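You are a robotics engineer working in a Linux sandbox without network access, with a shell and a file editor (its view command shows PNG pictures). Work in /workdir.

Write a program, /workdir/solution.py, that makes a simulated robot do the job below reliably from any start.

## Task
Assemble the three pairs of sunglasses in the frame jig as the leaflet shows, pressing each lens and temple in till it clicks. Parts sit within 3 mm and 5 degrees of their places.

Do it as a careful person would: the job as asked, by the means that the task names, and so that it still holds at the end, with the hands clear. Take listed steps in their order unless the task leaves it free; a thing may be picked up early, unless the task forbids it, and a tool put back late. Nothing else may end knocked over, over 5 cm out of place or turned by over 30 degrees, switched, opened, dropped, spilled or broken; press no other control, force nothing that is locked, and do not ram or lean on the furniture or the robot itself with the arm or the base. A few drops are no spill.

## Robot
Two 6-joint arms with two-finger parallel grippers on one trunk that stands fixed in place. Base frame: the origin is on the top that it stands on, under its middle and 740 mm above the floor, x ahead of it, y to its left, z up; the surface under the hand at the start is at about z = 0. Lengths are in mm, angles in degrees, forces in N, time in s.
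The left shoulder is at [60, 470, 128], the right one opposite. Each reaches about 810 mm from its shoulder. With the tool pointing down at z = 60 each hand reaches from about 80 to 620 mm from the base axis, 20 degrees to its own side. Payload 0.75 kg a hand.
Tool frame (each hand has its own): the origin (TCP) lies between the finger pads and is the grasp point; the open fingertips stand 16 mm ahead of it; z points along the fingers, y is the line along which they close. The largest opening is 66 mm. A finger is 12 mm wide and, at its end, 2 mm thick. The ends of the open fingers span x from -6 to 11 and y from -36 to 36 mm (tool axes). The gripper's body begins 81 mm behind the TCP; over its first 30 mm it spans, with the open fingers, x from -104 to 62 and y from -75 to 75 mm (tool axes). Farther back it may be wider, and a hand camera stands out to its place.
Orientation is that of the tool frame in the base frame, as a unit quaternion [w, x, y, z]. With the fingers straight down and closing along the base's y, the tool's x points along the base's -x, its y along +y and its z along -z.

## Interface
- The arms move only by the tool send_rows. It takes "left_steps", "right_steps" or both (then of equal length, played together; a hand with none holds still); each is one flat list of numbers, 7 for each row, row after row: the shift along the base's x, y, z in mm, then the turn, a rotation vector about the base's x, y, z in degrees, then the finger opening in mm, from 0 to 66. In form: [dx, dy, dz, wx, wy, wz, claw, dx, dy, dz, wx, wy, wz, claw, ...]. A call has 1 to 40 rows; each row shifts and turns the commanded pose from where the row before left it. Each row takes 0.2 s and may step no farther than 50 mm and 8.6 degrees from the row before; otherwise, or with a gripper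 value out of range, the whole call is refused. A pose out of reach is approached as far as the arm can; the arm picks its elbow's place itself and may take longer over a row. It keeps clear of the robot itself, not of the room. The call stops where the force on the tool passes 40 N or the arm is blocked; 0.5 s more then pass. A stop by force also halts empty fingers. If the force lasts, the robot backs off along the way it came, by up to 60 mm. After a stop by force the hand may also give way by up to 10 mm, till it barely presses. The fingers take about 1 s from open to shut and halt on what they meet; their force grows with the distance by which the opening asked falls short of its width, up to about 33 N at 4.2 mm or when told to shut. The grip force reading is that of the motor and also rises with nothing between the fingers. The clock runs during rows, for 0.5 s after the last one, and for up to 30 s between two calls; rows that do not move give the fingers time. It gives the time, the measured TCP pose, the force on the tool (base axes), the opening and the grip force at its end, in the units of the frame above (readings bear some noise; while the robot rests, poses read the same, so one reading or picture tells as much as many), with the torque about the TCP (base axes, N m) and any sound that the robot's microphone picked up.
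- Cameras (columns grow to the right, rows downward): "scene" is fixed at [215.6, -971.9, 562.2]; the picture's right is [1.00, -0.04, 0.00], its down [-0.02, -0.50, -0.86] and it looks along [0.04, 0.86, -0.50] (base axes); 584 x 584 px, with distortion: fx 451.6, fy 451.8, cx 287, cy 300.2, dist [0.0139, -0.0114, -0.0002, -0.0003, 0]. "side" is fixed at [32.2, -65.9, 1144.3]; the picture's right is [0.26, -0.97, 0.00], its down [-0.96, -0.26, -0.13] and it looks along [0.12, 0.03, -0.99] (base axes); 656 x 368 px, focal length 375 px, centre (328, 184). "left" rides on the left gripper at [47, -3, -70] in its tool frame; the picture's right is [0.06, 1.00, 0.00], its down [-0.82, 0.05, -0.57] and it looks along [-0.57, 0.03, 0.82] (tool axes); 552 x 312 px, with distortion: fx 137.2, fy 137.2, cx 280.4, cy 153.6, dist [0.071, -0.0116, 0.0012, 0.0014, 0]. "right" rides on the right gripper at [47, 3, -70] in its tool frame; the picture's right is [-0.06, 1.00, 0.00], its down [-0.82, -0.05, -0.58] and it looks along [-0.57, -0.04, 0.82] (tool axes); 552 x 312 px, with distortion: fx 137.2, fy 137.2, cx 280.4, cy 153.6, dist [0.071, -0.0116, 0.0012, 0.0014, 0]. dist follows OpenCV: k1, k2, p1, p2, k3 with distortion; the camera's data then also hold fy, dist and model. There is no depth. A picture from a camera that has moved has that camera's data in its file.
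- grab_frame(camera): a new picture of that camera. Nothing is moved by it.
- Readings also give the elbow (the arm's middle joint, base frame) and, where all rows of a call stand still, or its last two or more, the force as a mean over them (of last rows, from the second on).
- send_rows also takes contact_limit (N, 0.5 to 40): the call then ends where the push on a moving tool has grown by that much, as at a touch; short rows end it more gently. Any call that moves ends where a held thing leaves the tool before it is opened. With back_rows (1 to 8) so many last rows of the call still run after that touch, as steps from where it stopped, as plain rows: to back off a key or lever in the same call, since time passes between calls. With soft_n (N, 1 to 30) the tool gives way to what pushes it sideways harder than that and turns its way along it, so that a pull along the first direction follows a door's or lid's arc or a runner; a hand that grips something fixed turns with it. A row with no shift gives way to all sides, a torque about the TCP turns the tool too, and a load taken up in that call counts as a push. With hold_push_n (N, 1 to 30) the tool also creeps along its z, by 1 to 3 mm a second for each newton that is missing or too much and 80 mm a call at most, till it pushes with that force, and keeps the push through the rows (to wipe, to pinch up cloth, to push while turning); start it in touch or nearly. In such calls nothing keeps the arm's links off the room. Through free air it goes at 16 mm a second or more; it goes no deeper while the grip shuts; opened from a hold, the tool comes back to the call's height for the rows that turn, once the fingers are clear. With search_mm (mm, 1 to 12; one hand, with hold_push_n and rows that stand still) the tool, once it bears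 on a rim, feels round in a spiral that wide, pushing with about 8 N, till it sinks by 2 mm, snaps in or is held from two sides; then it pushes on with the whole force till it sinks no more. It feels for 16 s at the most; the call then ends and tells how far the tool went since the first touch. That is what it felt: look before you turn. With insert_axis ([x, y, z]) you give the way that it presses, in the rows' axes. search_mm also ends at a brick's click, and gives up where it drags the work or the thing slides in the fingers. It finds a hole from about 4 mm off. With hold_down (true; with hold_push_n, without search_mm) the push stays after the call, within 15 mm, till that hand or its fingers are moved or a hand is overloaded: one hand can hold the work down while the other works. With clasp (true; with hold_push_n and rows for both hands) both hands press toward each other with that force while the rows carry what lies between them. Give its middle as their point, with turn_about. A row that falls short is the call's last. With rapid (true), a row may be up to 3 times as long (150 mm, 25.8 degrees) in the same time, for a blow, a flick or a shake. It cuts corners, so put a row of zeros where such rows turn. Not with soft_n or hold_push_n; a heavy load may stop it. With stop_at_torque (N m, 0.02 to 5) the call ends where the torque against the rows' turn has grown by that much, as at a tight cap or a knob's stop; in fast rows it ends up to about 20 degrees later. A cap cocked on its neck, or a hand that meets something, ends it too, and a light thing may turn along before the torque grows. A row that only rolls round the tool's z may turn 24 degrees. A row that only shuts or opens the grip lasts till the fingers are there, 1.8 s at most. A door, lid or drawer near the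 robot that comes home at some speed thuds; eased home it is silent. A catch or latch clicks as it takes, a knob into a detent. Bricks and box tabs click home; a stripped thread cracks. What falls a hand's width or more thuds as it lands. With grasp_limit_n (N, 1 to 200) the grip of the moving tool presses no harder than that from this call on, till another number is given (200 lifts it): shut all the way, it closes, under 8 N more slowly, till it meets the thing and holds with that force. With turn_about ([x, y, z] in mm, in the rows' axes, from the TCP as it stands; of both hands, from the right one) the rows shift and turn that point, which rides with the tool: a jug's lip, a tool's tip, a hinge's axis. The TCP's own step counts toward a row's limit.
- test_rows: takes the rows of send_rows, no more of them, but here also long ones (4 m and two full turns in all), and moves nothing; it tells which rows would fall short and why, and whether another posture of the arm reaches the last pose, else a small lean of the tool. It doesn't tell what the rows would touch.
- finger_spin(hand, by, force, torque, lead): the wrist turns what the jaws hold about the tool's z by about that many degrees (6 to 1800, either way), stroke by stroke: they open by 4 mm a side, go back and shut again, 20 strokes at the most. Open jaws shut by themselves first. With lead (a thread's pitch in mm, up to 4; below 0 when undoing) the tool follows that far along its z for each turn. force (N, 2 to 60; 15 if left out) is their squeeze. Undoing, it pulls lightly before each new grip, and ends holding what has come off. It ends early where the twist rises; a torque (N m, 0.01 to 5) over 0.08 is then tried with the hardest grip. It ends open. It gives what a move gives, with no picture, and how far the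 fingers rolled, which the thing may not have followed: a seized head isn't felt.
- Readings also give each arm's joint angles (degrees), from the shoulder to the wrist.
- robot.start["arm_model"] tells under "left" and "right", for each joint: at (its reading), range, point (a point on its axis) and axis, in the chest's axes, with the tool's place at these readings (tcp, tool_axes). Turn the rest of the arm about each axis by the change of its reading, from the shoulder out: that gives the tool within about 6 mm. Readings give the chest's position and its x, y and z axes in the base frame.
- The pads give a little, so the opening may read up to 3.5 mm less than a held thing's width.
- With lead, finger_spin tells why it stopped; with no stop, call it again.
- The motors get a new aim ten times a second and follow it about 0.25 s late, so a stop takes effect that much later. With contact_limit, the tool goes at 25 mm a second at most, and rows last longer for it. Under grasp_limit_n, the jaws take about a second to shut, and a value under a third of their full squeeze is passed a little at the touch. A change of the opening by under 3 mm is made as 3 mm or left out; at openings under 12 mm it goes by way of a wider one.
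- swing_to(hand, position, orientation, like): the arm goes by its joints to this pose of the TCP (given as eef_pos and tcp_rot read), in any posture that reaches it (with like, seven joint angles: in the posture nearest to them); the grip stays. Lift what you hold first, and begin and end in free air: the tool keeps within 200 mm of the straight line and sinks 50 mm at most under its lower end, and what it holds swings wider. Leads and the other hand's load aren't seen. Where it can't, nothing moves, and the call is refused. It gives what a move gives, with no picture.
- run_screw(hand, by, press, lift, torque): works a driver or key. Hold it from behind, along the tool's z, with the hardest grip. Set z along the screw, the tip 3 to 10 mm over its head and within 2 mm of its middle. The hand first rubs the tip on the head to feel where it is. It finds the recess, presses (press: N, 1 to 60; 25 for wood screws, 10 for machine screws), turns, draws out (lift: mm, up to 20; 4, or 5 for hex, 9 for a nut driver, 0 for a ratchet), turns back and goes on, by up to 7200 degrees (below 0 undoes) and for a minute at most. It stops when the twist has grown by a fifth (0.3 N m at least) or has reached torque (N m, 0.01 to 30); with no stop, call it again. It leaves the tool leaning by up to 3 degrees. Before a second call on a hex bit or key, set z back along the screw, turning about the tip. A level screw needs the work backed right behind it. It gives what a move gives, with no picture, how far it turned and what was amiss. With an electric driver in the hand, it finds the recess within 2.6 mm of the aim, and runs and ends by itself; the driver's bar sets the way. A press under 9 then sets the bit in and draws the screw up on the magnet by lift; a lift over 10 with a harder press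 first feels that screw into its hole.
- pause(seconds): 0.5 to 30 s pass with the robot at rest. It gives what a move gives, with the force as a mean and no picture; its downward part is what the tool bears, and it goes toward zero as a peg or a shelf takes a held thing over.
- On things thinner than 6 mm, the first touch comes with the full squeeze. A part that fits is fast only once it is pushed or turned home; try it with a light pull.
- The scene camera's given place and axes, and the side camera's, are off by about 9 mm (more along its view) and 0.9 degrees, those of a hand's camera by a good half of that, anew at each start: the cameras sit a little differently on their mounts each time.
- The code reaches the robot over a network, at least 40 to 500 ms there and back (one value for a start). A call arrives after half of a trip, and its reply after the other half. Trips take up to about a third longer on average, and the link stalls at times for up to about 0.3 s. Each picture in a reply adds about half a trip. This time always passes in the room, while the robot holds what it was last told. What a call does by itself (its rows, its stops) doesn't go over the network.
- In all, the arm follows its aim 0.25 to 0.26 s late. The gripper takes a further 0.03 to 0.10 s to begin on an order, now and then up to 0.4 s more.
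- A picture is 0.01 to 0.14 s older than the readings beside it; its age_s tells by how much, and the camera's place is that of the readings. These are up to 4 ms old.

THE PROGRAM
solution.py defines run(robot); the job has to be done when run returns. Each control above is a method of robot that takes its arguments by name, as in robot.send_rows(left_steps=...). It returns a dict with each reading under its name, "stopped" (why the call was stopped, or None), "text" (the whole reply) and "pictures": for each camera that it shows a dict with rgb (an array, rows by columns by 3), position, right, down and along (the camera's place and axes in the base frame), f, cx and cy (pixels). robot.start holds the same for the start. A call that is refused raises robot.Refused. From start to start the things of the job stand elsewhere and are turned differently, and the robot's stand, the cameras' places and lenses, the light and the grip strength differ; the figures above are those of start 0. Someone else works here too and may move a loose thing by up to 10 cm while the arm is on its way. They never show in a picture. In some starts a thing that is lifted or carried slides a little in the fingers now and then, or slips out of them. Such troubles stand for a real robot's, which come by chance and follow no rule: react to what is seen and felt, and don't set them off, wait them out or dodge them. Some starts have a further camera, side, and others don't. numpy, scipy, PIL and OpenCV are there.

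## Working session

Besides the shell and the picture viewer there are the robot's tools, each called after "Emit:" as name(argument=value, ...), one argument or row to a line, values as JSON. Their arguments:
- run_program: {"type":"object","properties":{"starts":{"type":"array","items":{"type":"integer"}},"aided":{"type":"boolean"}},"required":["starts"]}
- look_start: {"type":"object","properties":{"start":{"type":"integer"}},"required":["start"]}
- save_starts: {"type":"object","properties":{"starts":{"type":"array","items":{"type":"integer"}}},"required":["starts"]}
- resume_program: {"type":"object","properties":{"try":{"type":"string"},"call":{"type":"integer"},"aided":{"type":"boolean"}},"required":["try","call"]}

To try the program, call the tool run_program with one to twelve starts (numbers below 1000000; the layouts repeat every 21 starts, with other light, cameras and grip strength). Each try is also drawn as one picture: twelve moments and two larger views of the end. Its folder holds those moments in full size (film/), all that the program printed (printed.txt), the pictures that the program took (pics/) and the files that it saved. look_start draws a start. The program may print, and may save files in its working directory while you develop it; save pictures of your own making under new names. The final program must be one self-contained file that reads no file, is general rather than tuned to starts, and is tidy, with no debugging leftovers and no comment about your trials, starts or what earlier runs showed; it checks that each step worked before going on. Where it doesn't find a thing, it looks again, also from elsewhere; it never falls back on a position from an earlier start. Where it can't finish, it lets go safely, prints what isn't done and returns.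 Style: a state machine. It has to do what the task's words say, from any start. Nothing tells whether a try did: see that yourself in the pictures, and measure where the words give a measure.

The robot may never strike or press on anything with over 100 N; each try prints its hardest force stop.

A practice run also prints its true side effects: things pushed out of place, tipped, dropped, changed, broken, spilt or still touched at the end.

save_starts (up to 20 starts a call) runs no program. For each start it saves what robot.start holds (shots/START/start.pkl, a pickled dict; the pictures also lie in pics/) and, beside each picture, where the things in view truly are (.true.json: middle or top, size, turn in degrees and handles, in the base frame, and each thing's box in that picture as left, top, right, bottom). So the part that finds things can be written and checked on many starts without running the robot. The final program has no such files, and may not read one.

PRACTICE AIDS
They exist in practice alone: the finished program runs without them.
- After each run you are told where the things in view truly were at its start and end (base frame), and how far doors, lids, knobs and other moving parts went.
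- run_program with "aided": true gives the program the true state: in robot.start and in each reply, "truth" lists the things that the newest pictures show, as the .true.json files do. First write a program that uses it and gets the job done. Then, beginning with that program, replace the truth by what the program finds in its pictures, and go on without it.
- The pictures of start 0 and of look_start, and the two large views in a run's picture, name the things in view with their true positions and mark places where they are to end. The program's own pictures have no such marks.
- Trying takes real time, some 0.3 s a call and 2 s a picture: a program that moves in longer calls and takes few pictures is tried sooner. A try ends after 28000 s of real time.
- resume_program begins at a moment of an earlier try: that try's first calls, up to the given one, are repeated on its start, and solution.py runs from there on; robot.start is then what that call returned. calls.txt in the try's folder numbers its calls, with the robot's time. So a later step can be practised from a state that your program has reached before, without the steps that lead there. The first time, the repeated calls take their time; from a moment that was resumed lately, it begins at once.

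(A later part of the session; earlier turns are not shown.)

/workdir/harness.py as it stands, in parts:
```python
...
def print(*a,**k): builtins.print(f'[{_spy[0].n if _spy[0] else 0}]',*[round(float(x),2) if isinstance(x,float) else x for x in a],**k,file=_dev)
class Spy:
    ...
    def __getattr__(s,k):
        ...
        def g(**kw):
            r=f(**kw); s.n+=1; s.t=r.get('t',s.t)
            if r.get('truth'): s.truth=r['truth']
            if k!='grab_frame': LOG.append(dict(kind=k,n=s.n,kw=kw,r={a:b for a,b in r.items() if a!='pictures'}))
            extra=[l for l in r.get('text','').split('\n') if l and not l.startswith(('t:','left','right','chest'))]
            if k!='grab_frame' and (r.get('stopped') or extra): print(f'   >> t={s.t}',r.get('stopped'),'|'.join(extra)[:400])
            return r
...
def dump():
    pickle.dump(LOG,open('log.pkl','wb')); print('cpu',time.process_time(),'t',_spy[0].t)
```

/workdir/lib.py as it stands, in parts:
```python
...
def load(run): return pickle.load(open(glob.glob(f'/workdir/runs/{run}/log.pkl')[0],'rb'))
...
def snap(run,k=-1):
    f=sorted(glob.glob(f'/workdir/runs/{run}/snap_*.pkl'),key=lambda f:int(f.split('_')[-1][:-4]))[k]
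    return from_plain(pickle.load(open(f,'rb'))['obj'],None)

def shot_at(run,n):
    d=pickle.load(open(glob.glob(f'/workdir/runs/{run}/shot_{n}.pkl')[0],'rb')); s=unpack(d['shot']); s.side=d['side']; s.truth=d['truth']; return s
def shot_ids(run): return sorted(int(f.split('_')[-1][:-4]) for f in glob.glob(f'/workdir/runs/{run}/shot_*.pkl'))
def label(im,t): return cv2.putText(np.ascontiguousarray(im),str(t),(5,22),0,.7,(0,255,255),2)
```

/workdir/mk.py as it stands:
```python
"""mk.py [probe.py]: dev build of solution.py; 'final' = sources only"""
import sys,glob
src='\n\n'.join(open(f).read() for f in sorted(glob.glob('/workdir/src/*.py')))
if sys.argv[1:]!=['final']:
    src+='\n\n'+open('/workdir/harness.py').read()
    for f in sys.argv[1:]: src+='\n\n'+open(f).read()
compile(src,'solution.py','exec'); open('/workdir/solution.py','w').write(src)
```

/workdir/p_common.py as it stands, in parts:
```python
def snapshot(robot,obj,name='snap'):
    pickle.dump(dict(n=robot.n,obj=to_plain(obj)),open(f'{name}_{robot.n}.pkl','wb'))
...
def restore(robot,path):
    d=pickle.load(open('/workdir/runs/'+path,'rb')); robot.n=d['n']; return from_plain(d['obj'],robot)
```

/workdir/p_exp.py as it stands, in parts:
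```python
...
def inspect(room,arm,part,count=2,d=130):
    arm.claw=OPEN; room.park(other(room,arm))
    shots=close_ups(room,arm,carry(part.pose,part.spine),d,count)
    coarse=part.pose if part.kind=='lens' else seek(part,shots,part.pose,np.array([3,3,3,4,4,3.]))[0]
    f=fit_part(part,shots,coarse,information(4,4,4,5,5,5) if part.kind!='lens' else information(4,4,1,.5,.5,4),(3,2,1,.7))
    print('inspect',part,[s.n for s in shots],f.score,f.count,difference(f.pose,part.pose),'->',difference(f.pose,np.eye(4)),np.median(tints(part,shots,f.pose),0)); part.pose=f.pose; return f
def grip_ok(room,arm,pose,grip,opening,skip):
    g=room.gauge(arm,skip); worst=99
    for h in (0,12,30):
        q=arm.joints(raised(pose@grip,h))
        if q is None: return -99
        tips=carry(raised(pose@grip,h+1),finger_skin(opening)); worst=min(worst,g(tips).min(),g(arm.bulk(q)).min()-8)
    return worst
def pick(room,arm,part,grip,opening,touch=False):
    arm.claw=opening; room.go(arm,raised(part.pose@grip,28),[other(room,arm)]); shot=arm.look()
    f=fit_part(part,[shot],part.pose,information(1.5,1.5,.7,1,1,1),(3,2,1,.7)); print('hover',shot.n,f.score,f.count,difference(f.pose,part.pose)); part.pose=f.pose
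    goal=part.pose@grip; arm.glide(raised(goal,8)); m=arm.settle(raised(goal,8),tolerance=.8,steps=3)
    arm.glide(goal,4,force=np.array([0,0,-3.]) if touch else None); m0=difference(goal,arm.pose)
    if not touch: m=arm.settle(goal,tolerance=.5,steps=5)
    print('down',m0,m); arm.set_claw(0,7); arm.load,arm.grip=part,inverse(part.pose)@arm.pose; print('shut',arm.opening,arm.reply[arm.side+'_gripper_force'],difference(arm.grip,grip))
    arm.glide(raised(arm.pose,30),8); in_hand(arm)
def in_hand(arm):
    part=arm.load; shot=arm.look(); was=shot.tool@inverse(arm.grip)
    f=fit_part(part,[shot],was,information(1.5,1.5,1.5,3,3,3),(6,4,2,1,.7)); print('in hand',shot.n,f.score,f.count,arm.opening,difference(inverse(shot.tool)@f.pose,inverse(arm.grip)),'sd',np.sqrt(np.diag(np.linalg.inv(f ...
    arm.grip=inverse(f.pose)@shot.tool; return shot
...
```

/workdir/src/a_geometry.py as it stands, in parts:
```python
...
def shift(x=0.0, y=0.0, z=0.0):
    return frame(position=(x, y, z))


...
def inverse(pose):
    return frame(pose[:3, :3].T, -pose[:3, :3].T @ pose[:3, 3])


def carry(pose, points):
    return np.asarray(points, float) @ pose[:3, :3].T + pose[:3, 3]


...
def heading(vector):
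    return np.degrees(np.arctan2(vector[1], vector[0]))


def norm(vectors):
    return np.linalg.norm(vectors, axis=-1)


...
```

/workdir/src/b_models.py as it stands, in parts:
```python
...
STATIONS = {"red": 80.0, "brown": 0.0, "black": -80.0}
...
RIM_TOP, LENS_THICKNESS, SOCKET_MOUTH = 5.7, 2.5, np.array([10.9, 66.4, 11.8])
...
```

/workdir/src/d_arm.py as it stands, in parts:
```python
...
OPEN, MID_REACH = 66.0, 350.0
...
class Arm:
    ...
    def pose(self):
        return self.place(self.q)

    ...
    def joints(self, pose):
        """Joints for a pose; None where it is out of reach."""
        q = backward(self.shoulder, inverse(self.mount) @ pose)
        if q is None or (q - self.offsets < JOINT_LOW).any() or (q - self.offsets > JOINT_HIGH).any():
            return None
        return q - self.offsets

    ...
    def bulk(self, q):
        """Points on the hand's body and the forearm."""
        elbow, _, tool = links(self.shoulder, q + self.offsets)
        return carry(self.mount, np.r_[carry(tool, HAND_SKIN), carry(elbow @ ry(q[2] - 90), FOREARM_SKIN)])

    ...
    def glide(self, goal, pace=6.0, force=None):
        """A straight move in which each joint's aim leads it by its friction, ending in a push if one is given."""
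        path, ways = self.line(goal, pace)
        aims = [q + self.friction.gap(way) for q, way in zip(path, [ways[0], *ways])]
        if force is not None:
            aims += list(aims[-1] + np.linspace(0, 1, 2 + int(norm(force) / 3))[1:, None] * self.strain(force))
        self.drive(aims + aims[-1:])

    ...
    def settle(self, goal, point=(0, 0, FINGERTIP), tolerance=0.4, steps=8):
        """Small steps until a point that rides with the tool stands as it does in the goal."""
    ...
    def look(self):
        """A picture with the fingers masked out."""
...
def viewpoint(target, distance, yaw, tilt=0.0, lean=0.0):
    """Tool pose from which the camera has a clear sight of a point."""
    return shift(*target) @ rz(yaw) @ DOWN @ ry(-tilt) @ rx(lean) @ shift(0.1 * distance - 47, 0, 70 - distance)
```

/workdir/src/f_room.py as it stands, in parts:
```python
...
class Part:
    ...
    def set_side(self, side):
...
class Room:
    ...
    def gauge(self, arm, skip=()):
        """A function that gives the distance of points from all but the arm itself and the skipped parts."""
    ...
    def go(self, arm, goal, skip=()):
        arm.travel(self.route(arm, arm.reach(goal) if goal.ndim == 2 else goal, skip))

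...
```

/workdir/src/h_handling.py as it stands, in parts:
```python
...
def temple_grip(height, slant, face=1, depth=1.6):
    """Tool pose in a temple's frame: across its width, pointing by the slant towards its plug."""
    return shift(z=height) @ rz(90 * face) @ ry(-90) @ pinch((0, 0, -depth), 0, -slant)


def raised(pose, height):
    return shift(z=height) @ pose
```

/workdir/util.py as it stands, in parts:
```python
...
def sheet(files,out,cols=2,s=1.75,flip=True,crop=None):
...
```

View /workdir/v/layouts.png

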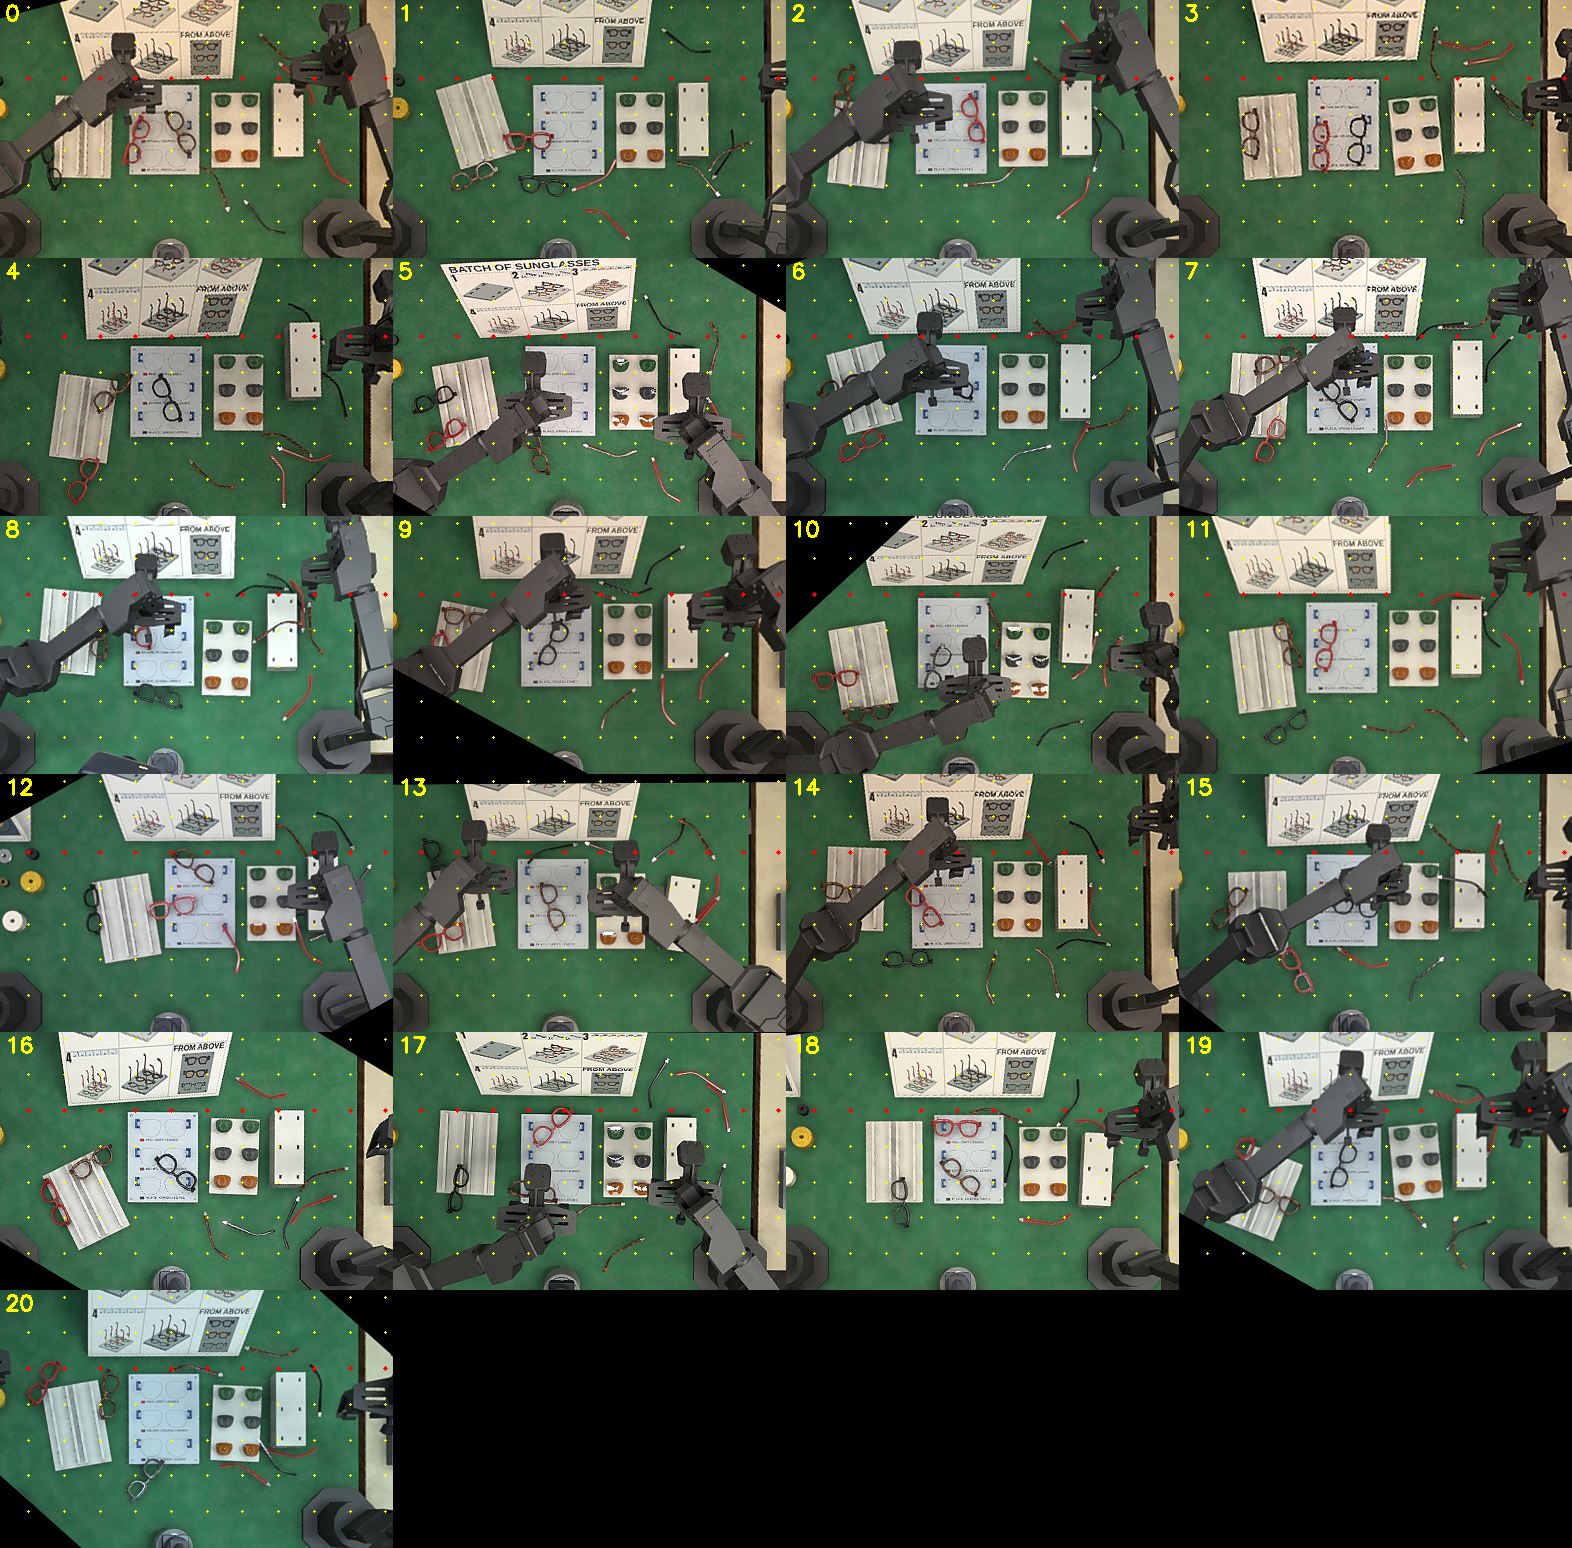

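View /workdir/start0/pics/000_scene.png

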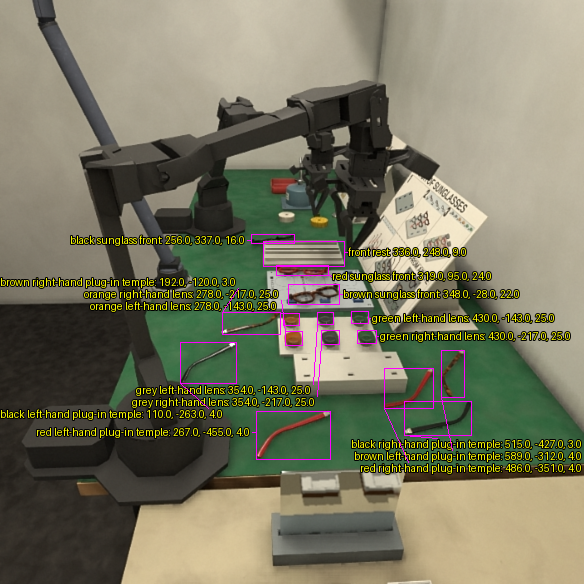

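```bash
cd /workdir; ls runs runs/015_start15 | head -120; cat runs/015_start15/dev.txt | grep -v 'stops so far' | cut -c1-220 | head -70; ls shots/0; cat shots/15/pics/000_scene.true.json | head -c 2500
```

```text
runs:
002_start1
004_start1
005_start20
005_start5
006_start20
006_start5
007_start7
008_start7
009_start14
009_start6
010_start14
010_start6
011_start6
012_start6
013_start12
013_start15
013_start20
013_start8
014_start15
014_start20
014_start6
015_start15

runs/015_start15:
calls.txt
dev.txt
film
film.png
log.pkl
pics
printed.txt
shot_166.pkl
shot_168.pkl
shot_170.pkl
shot_183.pkl
shot_185.pkl
shot_199.pkl
shot_201.pkl
shot_205.pkl
shot_223.pkl
shot_225.pkl
shot_227.pkl
shot_229.pkl
shot_242.pkl
shot_244.pkl
shot_258.pkl
shot_260.pkl
shot_264.pkl
shot_280.pkl
shot_282.pkl
shot_284.pkl
shot_286.pkl
shot_297.pkl
shot_299.pkl
shot_313.pkl
shot_315.pkl
shot_319.pkl
shot_338.pkl
snap_223.pkl
snap_280.pkl
snap_338.pkl
solution.py
[168] inspect black pair's right lens [166, 168] 0.83 121 [-1.8  -0.02 -0.59  0.43 -0.07 -0.77] -> [  75.54 -236.71   22.91    0.43   -0.07   -0.66] [27.07 55.39 30.38]
[170] hover 170 0.99 51 [ 1.27  0.51  0.43 -0.03  0.01  0.29]
[180] down [ 0.55 -1.34 -1.99  0.    0.08  0.18] [-0.87 -1.05  0.49 -0.15  0.27 -0.12]
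[181] shut 34.2 32.9 [ 0.4   1.52 -0.47  0.32 -0.11  0.12]
[183] in hand 183 0.98 48 34.2 [ 0.61 -0.89 -0.8  -1.49  0.1   2.05] sd [0.15 0.24 0.57 1.2  1.59 1.  ]
[185] front 185 0.9 135 [ 0.8  -0.71  0.14  0.2   0.03  0.05]
[198] settled [ 0.49 -0.47 -1.29 -0.38  0.21 -0.26]
[200] down [-0.45  0.58  2.37  0.13 -0.45  0.34]
[211] tip [0.92 0.27 1.05]
[212]   F 4 [-0.1  -0.01  0.1   0.08 -0.09  0.08] [-1.5, -1.6, 13.3] {}
[213]   F 8 [-0.09 -0.11 -0.1   0.16 -0.17 -0.01] [2.5, 7.0, 19.6] {}
[214]   F 12 [-0.09 -0.21 -0.1   0.16 -0.17 -0.01] [0.0, 2.2, 19.4] {}
[215]    >> t=340.9 None heard: snap
[215]   F 16 [-0.08 -0.51 -1.1   0.15 -0.17 -0.02] [3.4, 9.4, 26.5] {'heard': 'snap'}
[216]   F 20 [-0.08 -0.51 -1.1   0.16 -0.17  0.14] [1.1, 3.7, 26.7] {}
[217]   F 24 [-0.18 -0.51 -1.1   0.16 -0.17  0.14] [5.1, 12.3, 36.5] {}
[218]   F 28 [-0.18 -0.61 -1.    0.16 -0.17  0.14] [1.0, 3.1, 33.7] {}
[219]   F 32 [ 1.73 -1.03 -1.02  0.24 -0.42  0.14] [0.2, -1.4, -0.4] {}
[227] inspect black pair's left lens [225, 227] 0.79 120 [-1.87 -1.08 -0.85  0.05  0.18 -0.95] -> [  75.34 -163.78   22.65    0.06    0.18   -0.84] [26.42 53.56 29.05]
[229] hover 229 0.85 53 [ 0.97  1.    0.65  0.03 -0.14  0.73]
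[239] down [ 0.3  -0.24 -0.76 -0.36  0.26 -0.1 ] [-0.17  1.28  0.31  0.04  0.33 -0.26]
[240] shut 34.2 33.0 [-0.12 -1.47 -0.31 -0.05 -0.33 -0.14]
[242] in hand 242 0.78 43 34.2 [ 0.74 -0.32 -0.59  0.44  0.79 -0.54] sd [0.19 0.46 1.13 1.89 2.02 1.64]
[244] front 244 0.85 175 [ 0.57 -1.04  0.53 -0.25 -0.18  0.22]
[257] settled [-0.89  0.13 -0.57  0.1   0.09  0.16]
[259] down [ 0.84 -0.15  2.57  0.22 -0.26 -0.35]
[270] tip [-0.65  1.09  0.57]
[271]   F 4 [-0.09 -0.19 -0.17  0.33 -0.01  0.05] [5.9, 14.9, 17.9] {}
[272]   F 8 [-0.09 -0.19 -0.17  0.33 -0.01  0.05] [0.8, 1.3, 16.2] {}
[273]   F 12 [ 0.01 -0.39 -0.86  0.25  0.07  0.05] [0.6, 0.3, 19.6] {'heard': 'snap'}
[274]   F 16 [-0.09 -0.49 -0.86  0.25  0.07  0.05] [6.6, 14.6, 26.7] {}
[275]   F 20 [ 0.01 -0.49 -0.86  0.25  0.07 -0.11] [-2.2, -4.8, 24.7] {}
[276]   F 24 [-1.2  -0.58 -1.06  0.17  0.16  0.05] [-3.8, -9.3, -1.6] {}
[284] inspect brown pair's right lens [282, 284] 0.86 111 [-3.   -0.47 -0.82  0.    0.27 -0.29] -> [ -77.65 -237.45   22.68    0.      0.27   -0.19] [103.52  53.51  19.25]
[286] hover 286 0.99 50 [ 2.51  1.07  0.65 -0.05  0.04  0.02]
[294] down [-0.44 -0.38 -1.06 -0.13  0.15  0.3 ] [ 0.24  0.11  0.2  -0.31 -0.14 -0.26]
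[295] shut 34.2 33.3 [ 0.08 -0.03  0.08  0.3  -0.17  0.17]
[297] in hand 297 0.96 46 34.2 [ 0.49 -0.79 -0.24 -1.96 -1.9   0.99] sd [0.16 0.27 0.65 1.38 1.67 1.07]
[299] front 299 0.83 169 [ 0.82 -1.61  0.59  0.11 -0.06  0.02]
[312] settled [ 0.13  1.51  0.25  0.79  0.1  -0.06]
[314] down [-0.24  1.52  0.69  0.43 -0.2   0.02]
[325] tip [-0.84  0.72 -0.36]
[326]   F 4 [-0.   -0.01 -0.12 -0.01 -0.16 -0.  ] [7.5, 13.0, 10.0] {}
[327]   F 8 [-0.08 -0.1  -0.08  0.24 -0.09 -0.1 ] [2.3, 1.8, 10.0] {}
[328]   F 12 [-0.28 -0.19 -0.06  0.25  0.07 -0.01] [5.5, 7.3, 11.9] {}
[329]   F 16 [-0.27 -0.29 -0.26  0.32 -0.01 -0.1 ] [7.7, 12.4, 17.7] {}
[330]   F 20 [-0.37 -0.59 -1.16  0.32 -0.01 -0.11] [8.0, 12.1, 18.7] {'heard': 'snap'}
[331]   F 24 [-0.37 -0.6  -1.06  0.4  -0.1  -0.04] [3.6, 4.8, 19.8] {}
[332]   F 28 [-0.46 -0.7  -1.06  0.48 -0.18 -0.04] [11.9, 18.5, 28.3] {}
[333]   F 32 [-0.46 -0.7  -1.06  0.48 -0.18 -0.04] [6.6, 9.0, 26.6] {}
[334]   F 36 [-1.57 -0.59 -0.94  0.48 -0.02 -0.04] [-2.4, -4.3, -1.2] {}
[338] cpu 5.2 t 509.6
pics
start.pkl
{"time_s": 0.0, "things": [{"name": "black sunglass front", "centre": [334.0, -17.0, 18.0], "size": [141.0, 47.0, 12.0], "yaw": -97.0, "tilt": 0, "foot_top_z": [12.0, 24.0], "box": [259, 308, 294, 338]}, {"name": "brown sunglass front", "centre": [332.0, 335.0, 19.0], "size": [141.0, 47.0, 12.0], "yaw": 139.0, "tilt": 15, "foot_top_z": [-4.0, 41.0], "box": [192, 272, 241, 282]}, {"name": "red sunglass front", "centre": [157.0, 144.0, 10.0], "size": [141.0, 47.0, 12.0], "yaw": -150.0, "tilt": 4, "foot_top_z": [0.0, 21.0], "box": [155, 304, 203, 333]}, {"name": "green left-hand lens", "centre": [430.0, -143.0, 25.0], "size": [46.0, 36.0, 3.0], "yaw": -90.0, "tilt": 0, "foot_top_z": [23.0, 27.0], "box": [333, 328, 353, 338]}, {"name": "green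 right-hand lens", "centre": [430.0, -217.0, 25.0], "size": [46.0, 36.0, 3.0], "yaw": -90.0, "tilt": 0, "foot_top_z": [23.0, 27.0], "box": [353, 341, 375, 353]}, {"name": "orange left-hand lens", "centre": [278.0, -143.0, 25.0], "size": [46.0, 36.0, 3.0], "yaw": -90.0, "tilt": 0, "foot_top_z": [23.0, 27.0], "box": [269, 343, 290, 356]}, {"name": "orange right-hand lens", "centre": [278.0, -217.0, 25.0], "size": [46.0, 36.0, 3.0], "yaw": -90.0, "tilt": 0, "foot_top_z": [23.0, 27.0], "box": [287, 359, 309, 373]}, {"name": "grey left-hand lens", "centre": [354.0, -143.0, 25.0], "size": [46.0, 36.0, 3.0], "yaw": -90.0, "tilt": 0, "foot_top_z": [23.0, 27.0], "box": [302, 335, 323, 347]}, {"name": "grey right-hand lens", "centre": [354.0, -217.0, 25.0], "size": [46.0, 36.0, 3.0], "yaw": -90.0, "tilt": 0, "foot_top_z": [23.0, 27.0], "box": [321, 350, 343, 363]}, {"name": "black left-hand plug-in temple", "centre": [140.0, -217.0, 4.0], "size": [16.0, 41.0, 147.0], "yaw": -158.0, "tilt": 93, "foot_top_z": [-13.0, 20.0], "box": [189, 390, 272, 401]}, {"name": "black right-hand plug-in temple", "centre": [383.0, -302.0, 38.0], "size": [16.0, 41.0, 147.0], "yaw": 9.0, "tilt": 93, "foot_top_z": [21.0, 54.0], "box": [359, 346, 387, 391]}, {"name": "brown left-hand plug-in temple", "centre": [531.0, -286.0, 4.0], "size": [16.0, 41.0, 147.0], "yaw": -61.0, "tilt": 93, "foot_top_z": [-13.0, 20.0], "box": [414, 341, 435, 381]}, {"name": "brown right-hand plug-in temple", "centre": [462.0, -460.0, 3.0], "size": [16.0, 41.0, 147.0], "yaw": 100.0, "tilt": 88, "foot_top_z": [-12.0, 17.0], "box": [448, 392, 476, 442]}, {"name": "red left-hand plug-in temple", "centre": [203.0, -41.0, 4.0], "size": [16.0, 41.0, 147.0], "yaw": -48.0, "tilt": 93, 
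```

```bash
cd /workdir; sed -i "s/if l and not l.startswith(('t:','left','right','chest'))/if l and not l.startswith(('t:','left','right','chest','stops so far'))/" harness.py
cat > t18.py <<'E'
from lib import *
import json
room=snap('014_start15'); L,R=room.arms
s=shot_at('014_start15',shot_ids('014_start15')[0])
tr=json.load(open('shots/15/pics/000_scene.true.json'))['things']
for p in room.parts[3:]:
    c=carry(inverse(R.mount),carry(p.pose,[-14,3,73]))
    t=min([t for t in tr if 'temple' in t['name']],key=lambda t:norm(np.array(t['centre'])-c))
    print(p,p.pose[:3,3],'y-axis z',p.pose[2,1].round(2),'dir',heading(p.pose[:3,2]).round(),c,t['name'],t['centre'],t['tilt'])
for slant in (15,20,25,30,35,40,45):
  for h in (35,):
    out=[]
    for st in STATIONS.values():
        for side in (1,-1):
            T=shift(st+SOCKET_MOUTH[0],side*SOCKET_MOUTH[1],12+SOCKET_MOUTH[2]-6)
            for face in (1,-1):
                G=T@temple_grip(h,slant,face)
                if G[1,2]>0:
                    q=R.joints(G); out.append(None if q is None else (face,q.round().astype(int).tolist(),round(room.gauge(R,[L])(R.bulk(q)).min())))
    print(slant,out)
E
python t18.py
```

```text
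red pair's right temple [ 227.32 -438.45    2.55] y-axis z -0.98 dir 164.0 [ 511.73 -404.12    2.87] red right-hand plug-in temple [507.0, -415.0, 3.0] 88
brown pair's right temple [ 170.57 -441.36    4.73] y-axis z -0.99 dir -161.0 [ 465.2  -450.67    5.04] brown right-hand plug-in temple [462.0, -460.0, 3.0] 88
black pair's right temple [  56.9  -254.45   39.48] y-axis z 0.99 dir -99.0 [ 388.64 -297.04   36.47] black right-hand plug-in temple [383.0, -302.0, 38.0] 93
black pair's right temple [-154.86 -282.7     4.1 ] y-axis z -0.98 dir 129.0 [ 144.7  -210.23    4.34] black left-hand plug-in temple [140.0, -217.0, 4.0] 93
red pair's right temple [-132.19    9.59    0.48] y-axis z -0.97 dir -119.0 [199.26 -35.74   2.7 ] red left-hand plug-in temple [203.0, -41.0, 4.0] 93
brown pair's right temple [ 214.88 -241.55    1.74] y-axis z -0.95 dir -134.0 [ 531.87 -275.34    5.9 ] brown left-hand plug-in temple [531.0, -286.0, 4.0] 93
15 [(1, [43, 51, 71, 97, 47, -118], 4), (1, [30, 39, 96, 98, 59, -132], -6), (1, [49, 42, 90, 112, 45, -133], 4), (1, [36, 31, 114, 108, 58, -144], -6), (1, [57, 35, 104, 127, 44, -146], 3), (1, [44, 24, 128, 121, 58, -154], -3)]
20 [(1, [43, 50, 70, 88, 45, -110], 9), (1, [31, 37, 96, 92, 55, -126], 2), (1, [50, 40, 89, 104, 41, -125], 10), (1, [37, 28, 113, 103, 53, -138], 2), (1, [58, 34, 102, 120, 38, -140], 10), (1, [45, 21, 127, 117, 51, -149], 2)]
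25 [(1, [44, 49, 68, 79, 43, -101], 17), (1, [31, 35, 94, 85, 52, -120], 11), (1, [50, 39, 87, 93, 37, -115], 17), (1, [37, 26, 112, 97, 48, -132], 11), (1, [58, 32, 101, 111, 32, -130], 17), (1, [46, 19, 126, 111, 45, -143], 11)]
30 [(1, [44, 48, 65, 68, 42, -90], 25), (1, [32, 34, 93, 77, 49, -112], 19), (1, [51, 38, 85, 81, 34, -103], 26), (1, [38, 25, 110, 89, 44, -123], 19), (1, [59, 31, 98, 97, 28, -117], 26), (1, [47, 17, 124, 104, 39, -134], 19)]
35 [(1, [45, 49, 61, 57, 43, -80], 28), (1, [33, 33, 91, 69, 47, -104], 28), (1, [52, 38, 82, 68, 34, -90], 39), (1, [40, 23, 108, 80, 41, -114], 28), (1, [60, 31, 96, 80, 26, -99], 39), (1, [48, 15, 122, 93, 35, -123], 28)]
40 [(1, [46, 49, 57, 47, 46, -70], 31), (1, [34, 33, 88, 60, 47, -95], 37), (1, [52, 38, 78, 54, 35, -76], 48), (1, [41, 23, 106, 69, 39, -103], 37), (1, [60, 30, 92, 62, 26, -81], 48), (1, [49, 14, 120, 81, 31, -110], 37)]
45 [(1, [47, 51, 51, 37, 50, -61], 33), (1, [36, 33, 86, 51, 47, -86], 40), (1, [53, 39, 74, 42, 38, -64], 57), (1, [42, 22, 103, 58, 38, -91], 45), (1, [61, 31, 88, 45, 29, -64], 57), (1, [51, 14, 117, 66, 30, -94], 45)]
```

```bash
cd /workdir; cat > p8.py <<'E'
def temple_pick(room,R,part,h,slant):
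    inspect(room,R,part,3,120)
    grip=temple_grip(h,slant,1,2.2); print('grip ok',grip_ok(room,R,part.pose,grip,24,[part,room.arms[0]]))
    pick(room,R,part,grip,24,True)
def socket_pose(front,side): return front.pose@shift(SOCKET_MOUTH[0],side*SOCKET_MOUTH[1],SOCKET_MOUTH[2])
def run(robot):
  robot=Spy(robot)
  try:
    room=restore(robot,'014_start15/snap_163.pkl'); F={p.colour:p for p in room.parts[:3]}; L,R=room.arms
    for p,side in zip(room.parts[3:],(-1,-1,-1,1,1,1)): p.set_side(side)
    part=room.parts[6]; temple_pick(room,R,part,35,30); snapshot(robot,room)
    S=socket_pose(F[part.colour],1)
    room.go(R,raised(S@R.grip,40)); in_hand(R); R.glide(raised(S@R.grip,12)); print(R.settle(raised(S@R.grip,12),inverse(R.grip)[:3,3])); R.look()
    L.claw=OPEN
    for tgt,d,yaw,tilt in ((S[:3,3]+[0,0,60],150,-90,70),(S[:3,3]+[0,0,60],150,-45,70),(S[:3,3]+[0,0,60],150,-15,60),(S[:3,3]+[0,0,10],120,-90,55),(S[:3,3]+[0,0,10],120,-40,55)):
        q=L.joints(viewpoint(tgt,d,yaw,tilt))
        if q is None: print('no view'); continue
        try: room.go(L,q); L.look()
        except Setback as e: print(e)
    snapshot(robot,room)
  except Exception: print(traceback.format_exc())
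  finally: dump()
E
python mk.py p_common.py p_exp.py p8.py
```

```text
(no output)
```

Emit:
resume_program(
  try="014_start15",
  call=163,
  aided=true,
)

```text
start 15: the program ran to its end; ended at 339 s after 32 calls; force stops 0; side effects: sun black left temple is still touched; picture: runs/016_start15/film.png
truly, at the start (base frame, mm): black sunglass front middle [334.0, -17.0, 18.0], turned -97.0 degrees; brown sunglass front middle [332.0, 335.0, 19.0], turned 139.0 degrees; red sunglass front middle [157.0, 144.0, 10.0], turned -150.0 degrees; green left-hand lens middle [430.0, -143.0, 25.0], turned -90.0 degrees; green right-hand lens middle [430.0, -217.0, 25.0], turned -90.0 degrees; orange left-hand lens middle [278.0, -143.0, 25.0], turned -90.0 degrees; orange right-hand lens middle [278.0, -217.0, 25.0], turned -90.0 degrees; grey left-hand lens middle [354.0, -143.0, 25.0], turned -90.0 degrees; grey right-hand lens middle [354.0, -217.0, 25.0], turned -90.0 degrees; black left-hand plug-in temple middle [140.0, -217.0, 4.0], turned -158.0 degrees; black right-hand plug-in temple middle [383.0, -302.0, 38.0], turned 9.0 degrees; brown left-hand plug-in temple middle [531.0, -286.0, 4.0], turned -61.0 degrees; brown right-hand plug-in temple middle [462.0, -460.0, 3.0], turned 100.0 degrees; red left-hand plug-in temple middle [203.0, -41.0, 4.0], turned -48.0 degrees; red right-hand plug-in temple middle [507.0, -415.0, 3.0], turned 66.0 degrees; lens rest middle [355.0, -180.0, 12.0], turned -90.0 degrees
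truly, at the end (base frame, mm): black sunglass front middle [275.0, 21.0, 18.0], turned -90.0 degrees; brown sunglass front middle [355.0, 19.0, 18.0], turned -90.0 degrees; red sunglass front middle [436.0, 19.0, 18.0], turned -90.0 degrees; green left-hand lens middle [430.0, -143.0, 25.0], turned -90.0 degrees; green right-hand lens middle [430.0, -217.0, 25.0], turned -90.0 degrees; orange left-hand lens middle [278.0, -143.0, 25.0], turned -90.0 degrees; orange right-hand lens middle [278.0, -217.0, 25.0], turned -90.0 degrees; grey left-hand lens middle [354.0, -143.0, 25.0], turned -90.0 degrees; grey right-hand lens middle [354.0, -217.0, 25.0], turned -90.0 degrees; black left-hand plug-in temple middle [270.0, 75.0, 99.0], turned -89.0 degrees; black right-hand plug-in temple middle [383.0, -302.0, 38.0], turned 9.0 degrees; brown left-hand plug-in temple middle [531.0, -286.0, 4.0], turned -61.0 degrees; brown right-hand plug-in temple middle [462.0, -460.0, 3.0], turned 100.0 degrees; red left-hand plug-in temple middle [203.0, -41.0, 4.0], turned -48.0 degrees; red right-hand plug-in temple middle [507.0, -415.0, 3.0], turned 66.0 degrees; front rest middle [319.0, 251.0, 9.0], turned -88.0 degrees
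```

```bash
cd /workdir; cut -c1-240 runs/016_start15/dev.txt; cat > t19.py <<'E'
from lib import *
run='016_start15'; ims=[]
for n in shot_ids(run):
    s=shot_at(run,n); ims.append(label(cv2.resize((255*(s.rgb[...,::-1]/255)**.75).astype(np.uint8),None,fx=1.4,fy=1.4,interpolation=cv2.INTER_CUBIC),f'{n} {s.side}'))
sheet(ims,2,'v/a.png')
E
rm -f v/a.png; python t19.py; cat util.py
```

```text
[170] inspect black pair's left temple [166, 168, 170] 0.83 421 [ -3.01   2.47  -0.39  10.57 -17.46   1.4 ] -> [-157.87 -280.23    3.71  -85.59  -37.93   24.72] [53.46 51.66 48.65]
[170] grip ok -1.21
[172] hover 172 0.93 108 [ 0.3   1.54 -0.16 -0.26 -0.14 -0.29]
[174] down [ 1.02 -0.5  -3.48 -0.33  0.16 -0.26] [ 0.52 -0.05  0.06 -0.27  0.1  -0.16]
[175] shut 6.5 32.8 [-5.28 -2.99  0.33 -0.11  0.22  0.46]
[177] in hand 177 0.95 74 6.5 [-4.26  4.68  0.87  1.29  0.95  0.19] sd [0.88 0.49 2.4  3.83 2.85 0.53]
[179] in hand 179 0.9 77 6.5 [-0.65  0.23  0.3  -0.38  0.58  0.13] sd [0.2  2.61 0.75 2.32 0.22 6.3 ]
[188] [ 0.78 -0.57  0.25 -0.05 -0.2  -0.27]
[195] the left arm finds no free way
[195] the left arm finds no free way
[195] cpu 19.73 t 338.4
import cv2, numpy as np, json, pickle, glob
def project(p, P):
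    P=np.asarray(P,float)
    d=P-np.asarray(p['position'])
    x=d@np.asarray(p['right']); y=d@np.asarray(p['down']); z=d@np.asarray(p['along'])
    x=x/z;y=y/z
    if 'dist' in p:
        k1,k2,p1,p2,k3=p['dist']; r2=x*x+y*y; f=1+k1*r2+k2*r2**2+k3*r2**3
        x,y=x*f+2*p1*x*y+p2*(r2+2*x*x), y*f+p1*(r2+2*y*y)+2*p2*x*y
    return np.stack([p['f']*x+p['cx'],p.get('fy',p['f'])*y+p['cy']],-1)
def ortho(p,im,x0=0,x1=720,y0=-600,y1=520,z=10,res=1.0):
    xs=np.arange(x1,x0,-res); ys=np.arange(y1,y0,-res)
    X,Y=np.meshgrid(xs,ys,indexing='ij')
    uv=project(p,np.stack([X,Y,np.full_like(X,z)],-1)).astype(np.float32)
    return cv2.remap(im,uv[...,0],uv[...,1],cv2.INTER_CUBIC)
def sheet(files,out,cols=2,s=1.75,flip=True,crop=None):
    ims=[]
    for f in files:
        im=cv2.imread(f) if isinstance(f,str) else f
        if crop: im=im[crop[1]:crop[3],crop[0]:crop[2]]
        if flip: im=im[::-1,::-1]
        im=cv2.resize(im,None,fx=s,fy=s,interpolation=cv2.INTER_CUBIC)
        if isinstance(f,str): cv2.putText(im,f.split('/')[-1][:-4],(5,18),0,0.6,(0,255,255),1)
        ims.append(im)
    H=max(i.shape[0] for i in ims);W=max(i.shape[1] for i in ims)
    ims=[cv2.copyMakeBorder(i,0,H-i.shape[0],0,W-i.shape[1],cv2.BORDER_CONSTANT) for i in ims]
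    while len(ims)%cols: ims.append(ims[0]*0)
    cv2.imwrite(out,np.vstack([np.hstack(ims[j:j+cols]) for j in range(0,len(ims),cols)]))
def plot(series,out,W=900,H=170,cols=2):
    """series: list of (title,[arrays])"""
    ims=[]
    C=[(200,0,0),(0,0,220),(0,150,0),(0,150,200),(150,0,150),(0,0,0)]
    for title,ys in series:
        im=np.full((H,W,3),255,np.uint8)
        ys=[y if isinstance(y,tuple) else (np.arange(len(y)),y) for y in ys]
        lo=min(np.nanmin(y) for x,y in ys); hi=max(np.nanmax(y) for x,y in ys)+1e-9
        xl=min(np.min(x) for x,y in ys); xh=max(np.max(x) for x,y in ys)+1e-9
        f=lambda y:(H-8-(np.asarray(y)-lo)/(hi-lo)*(H-26))
        if lo<0<hi: cv2.line(im,(0,int(f(0))),(W,int(f(0))),(200,200,200),1)
        for k,(x,y) in enumerate(ys):
            P=np.c_[50+(np.asarray(x)-xl)/(xh-xl)*(W-60),f(y)]; P=P[np.isfinite(P).all(1)].astype(np.int32)
            cv2.polylines(im,[P],False,C[k%6],1,cv2.LINE_AA)
            for q in P: cv2.circle(im,tuple(q),1,C[k%6],-1)
        cv2.putText(im,f'{title}  x {xl:.1f}..{xh:.1f}',(60,13),0,0.45,(0,0,0),1); cv2.putText(im,f'{hi:.2f}',(0,22),0,0.4,(0,0,0),1); cv2.putText(im,f'{lo:.2f}',(0,H-6),0,0.4,(0,0,0),1)
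        cv2.rectangle(im,(0,0),(W-1,H-1),(150,150,150)); ims.append(im)
    while len(ims)%cols: ims.append(ims[0]*0+255)
    cv2.imwrite(out,np.vstack([np.hstack(ims[j:j+cols]) for j in range(0,len(ims),cols)]))Traceback (most recent call last):
  File "/workdir/t19.py", line 5, in <module>
    sheet(ims,2,'v/a.png')
    ~~~~~^^^^^^^^^^^^^^^^^
  File "/workdir/util.py", line 27, in sheet
    while len(ims)%cols: ims.append(ims[0]*0)
          ~~~~~~~~^~~~~
TypeError: unsupported operand type(s) for %: 'int' and 'str'
```

View /workdir/v/a.png

```text
The path /workdir/v/a.png does not exist. Please provide a valid path.
```

```bash
cd /workdir; cat >> lib.py <<'E'
def show(ims,cols=2,out='v/a.png'):
    if os.path.exists(out): os.remove(out)
    sheet(ims,out,cols,1,False)
def pic(s,k=1.4,g=.75): return cv2.resize((255*(s.rgb[...,::-1]/255)**g).astype(np.uint8),None,fx=k,fy=k,interpolation=cv2.INTER_CUBIC)
E
cat > t19.py <<'E'
from lib import *
import sys
run=sys.argv[1]; ids=[int(a) for a in sys.argv[2:]] or shot_ids(run); ims=[]
for n in ids:
    s=shot_at(run,n); ims.append(label(pic(s)[::-1,::-1],f'{n} {s.side}'))
show(ims)
E
python t19.py 016_start15
```

```text
(no output)
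```

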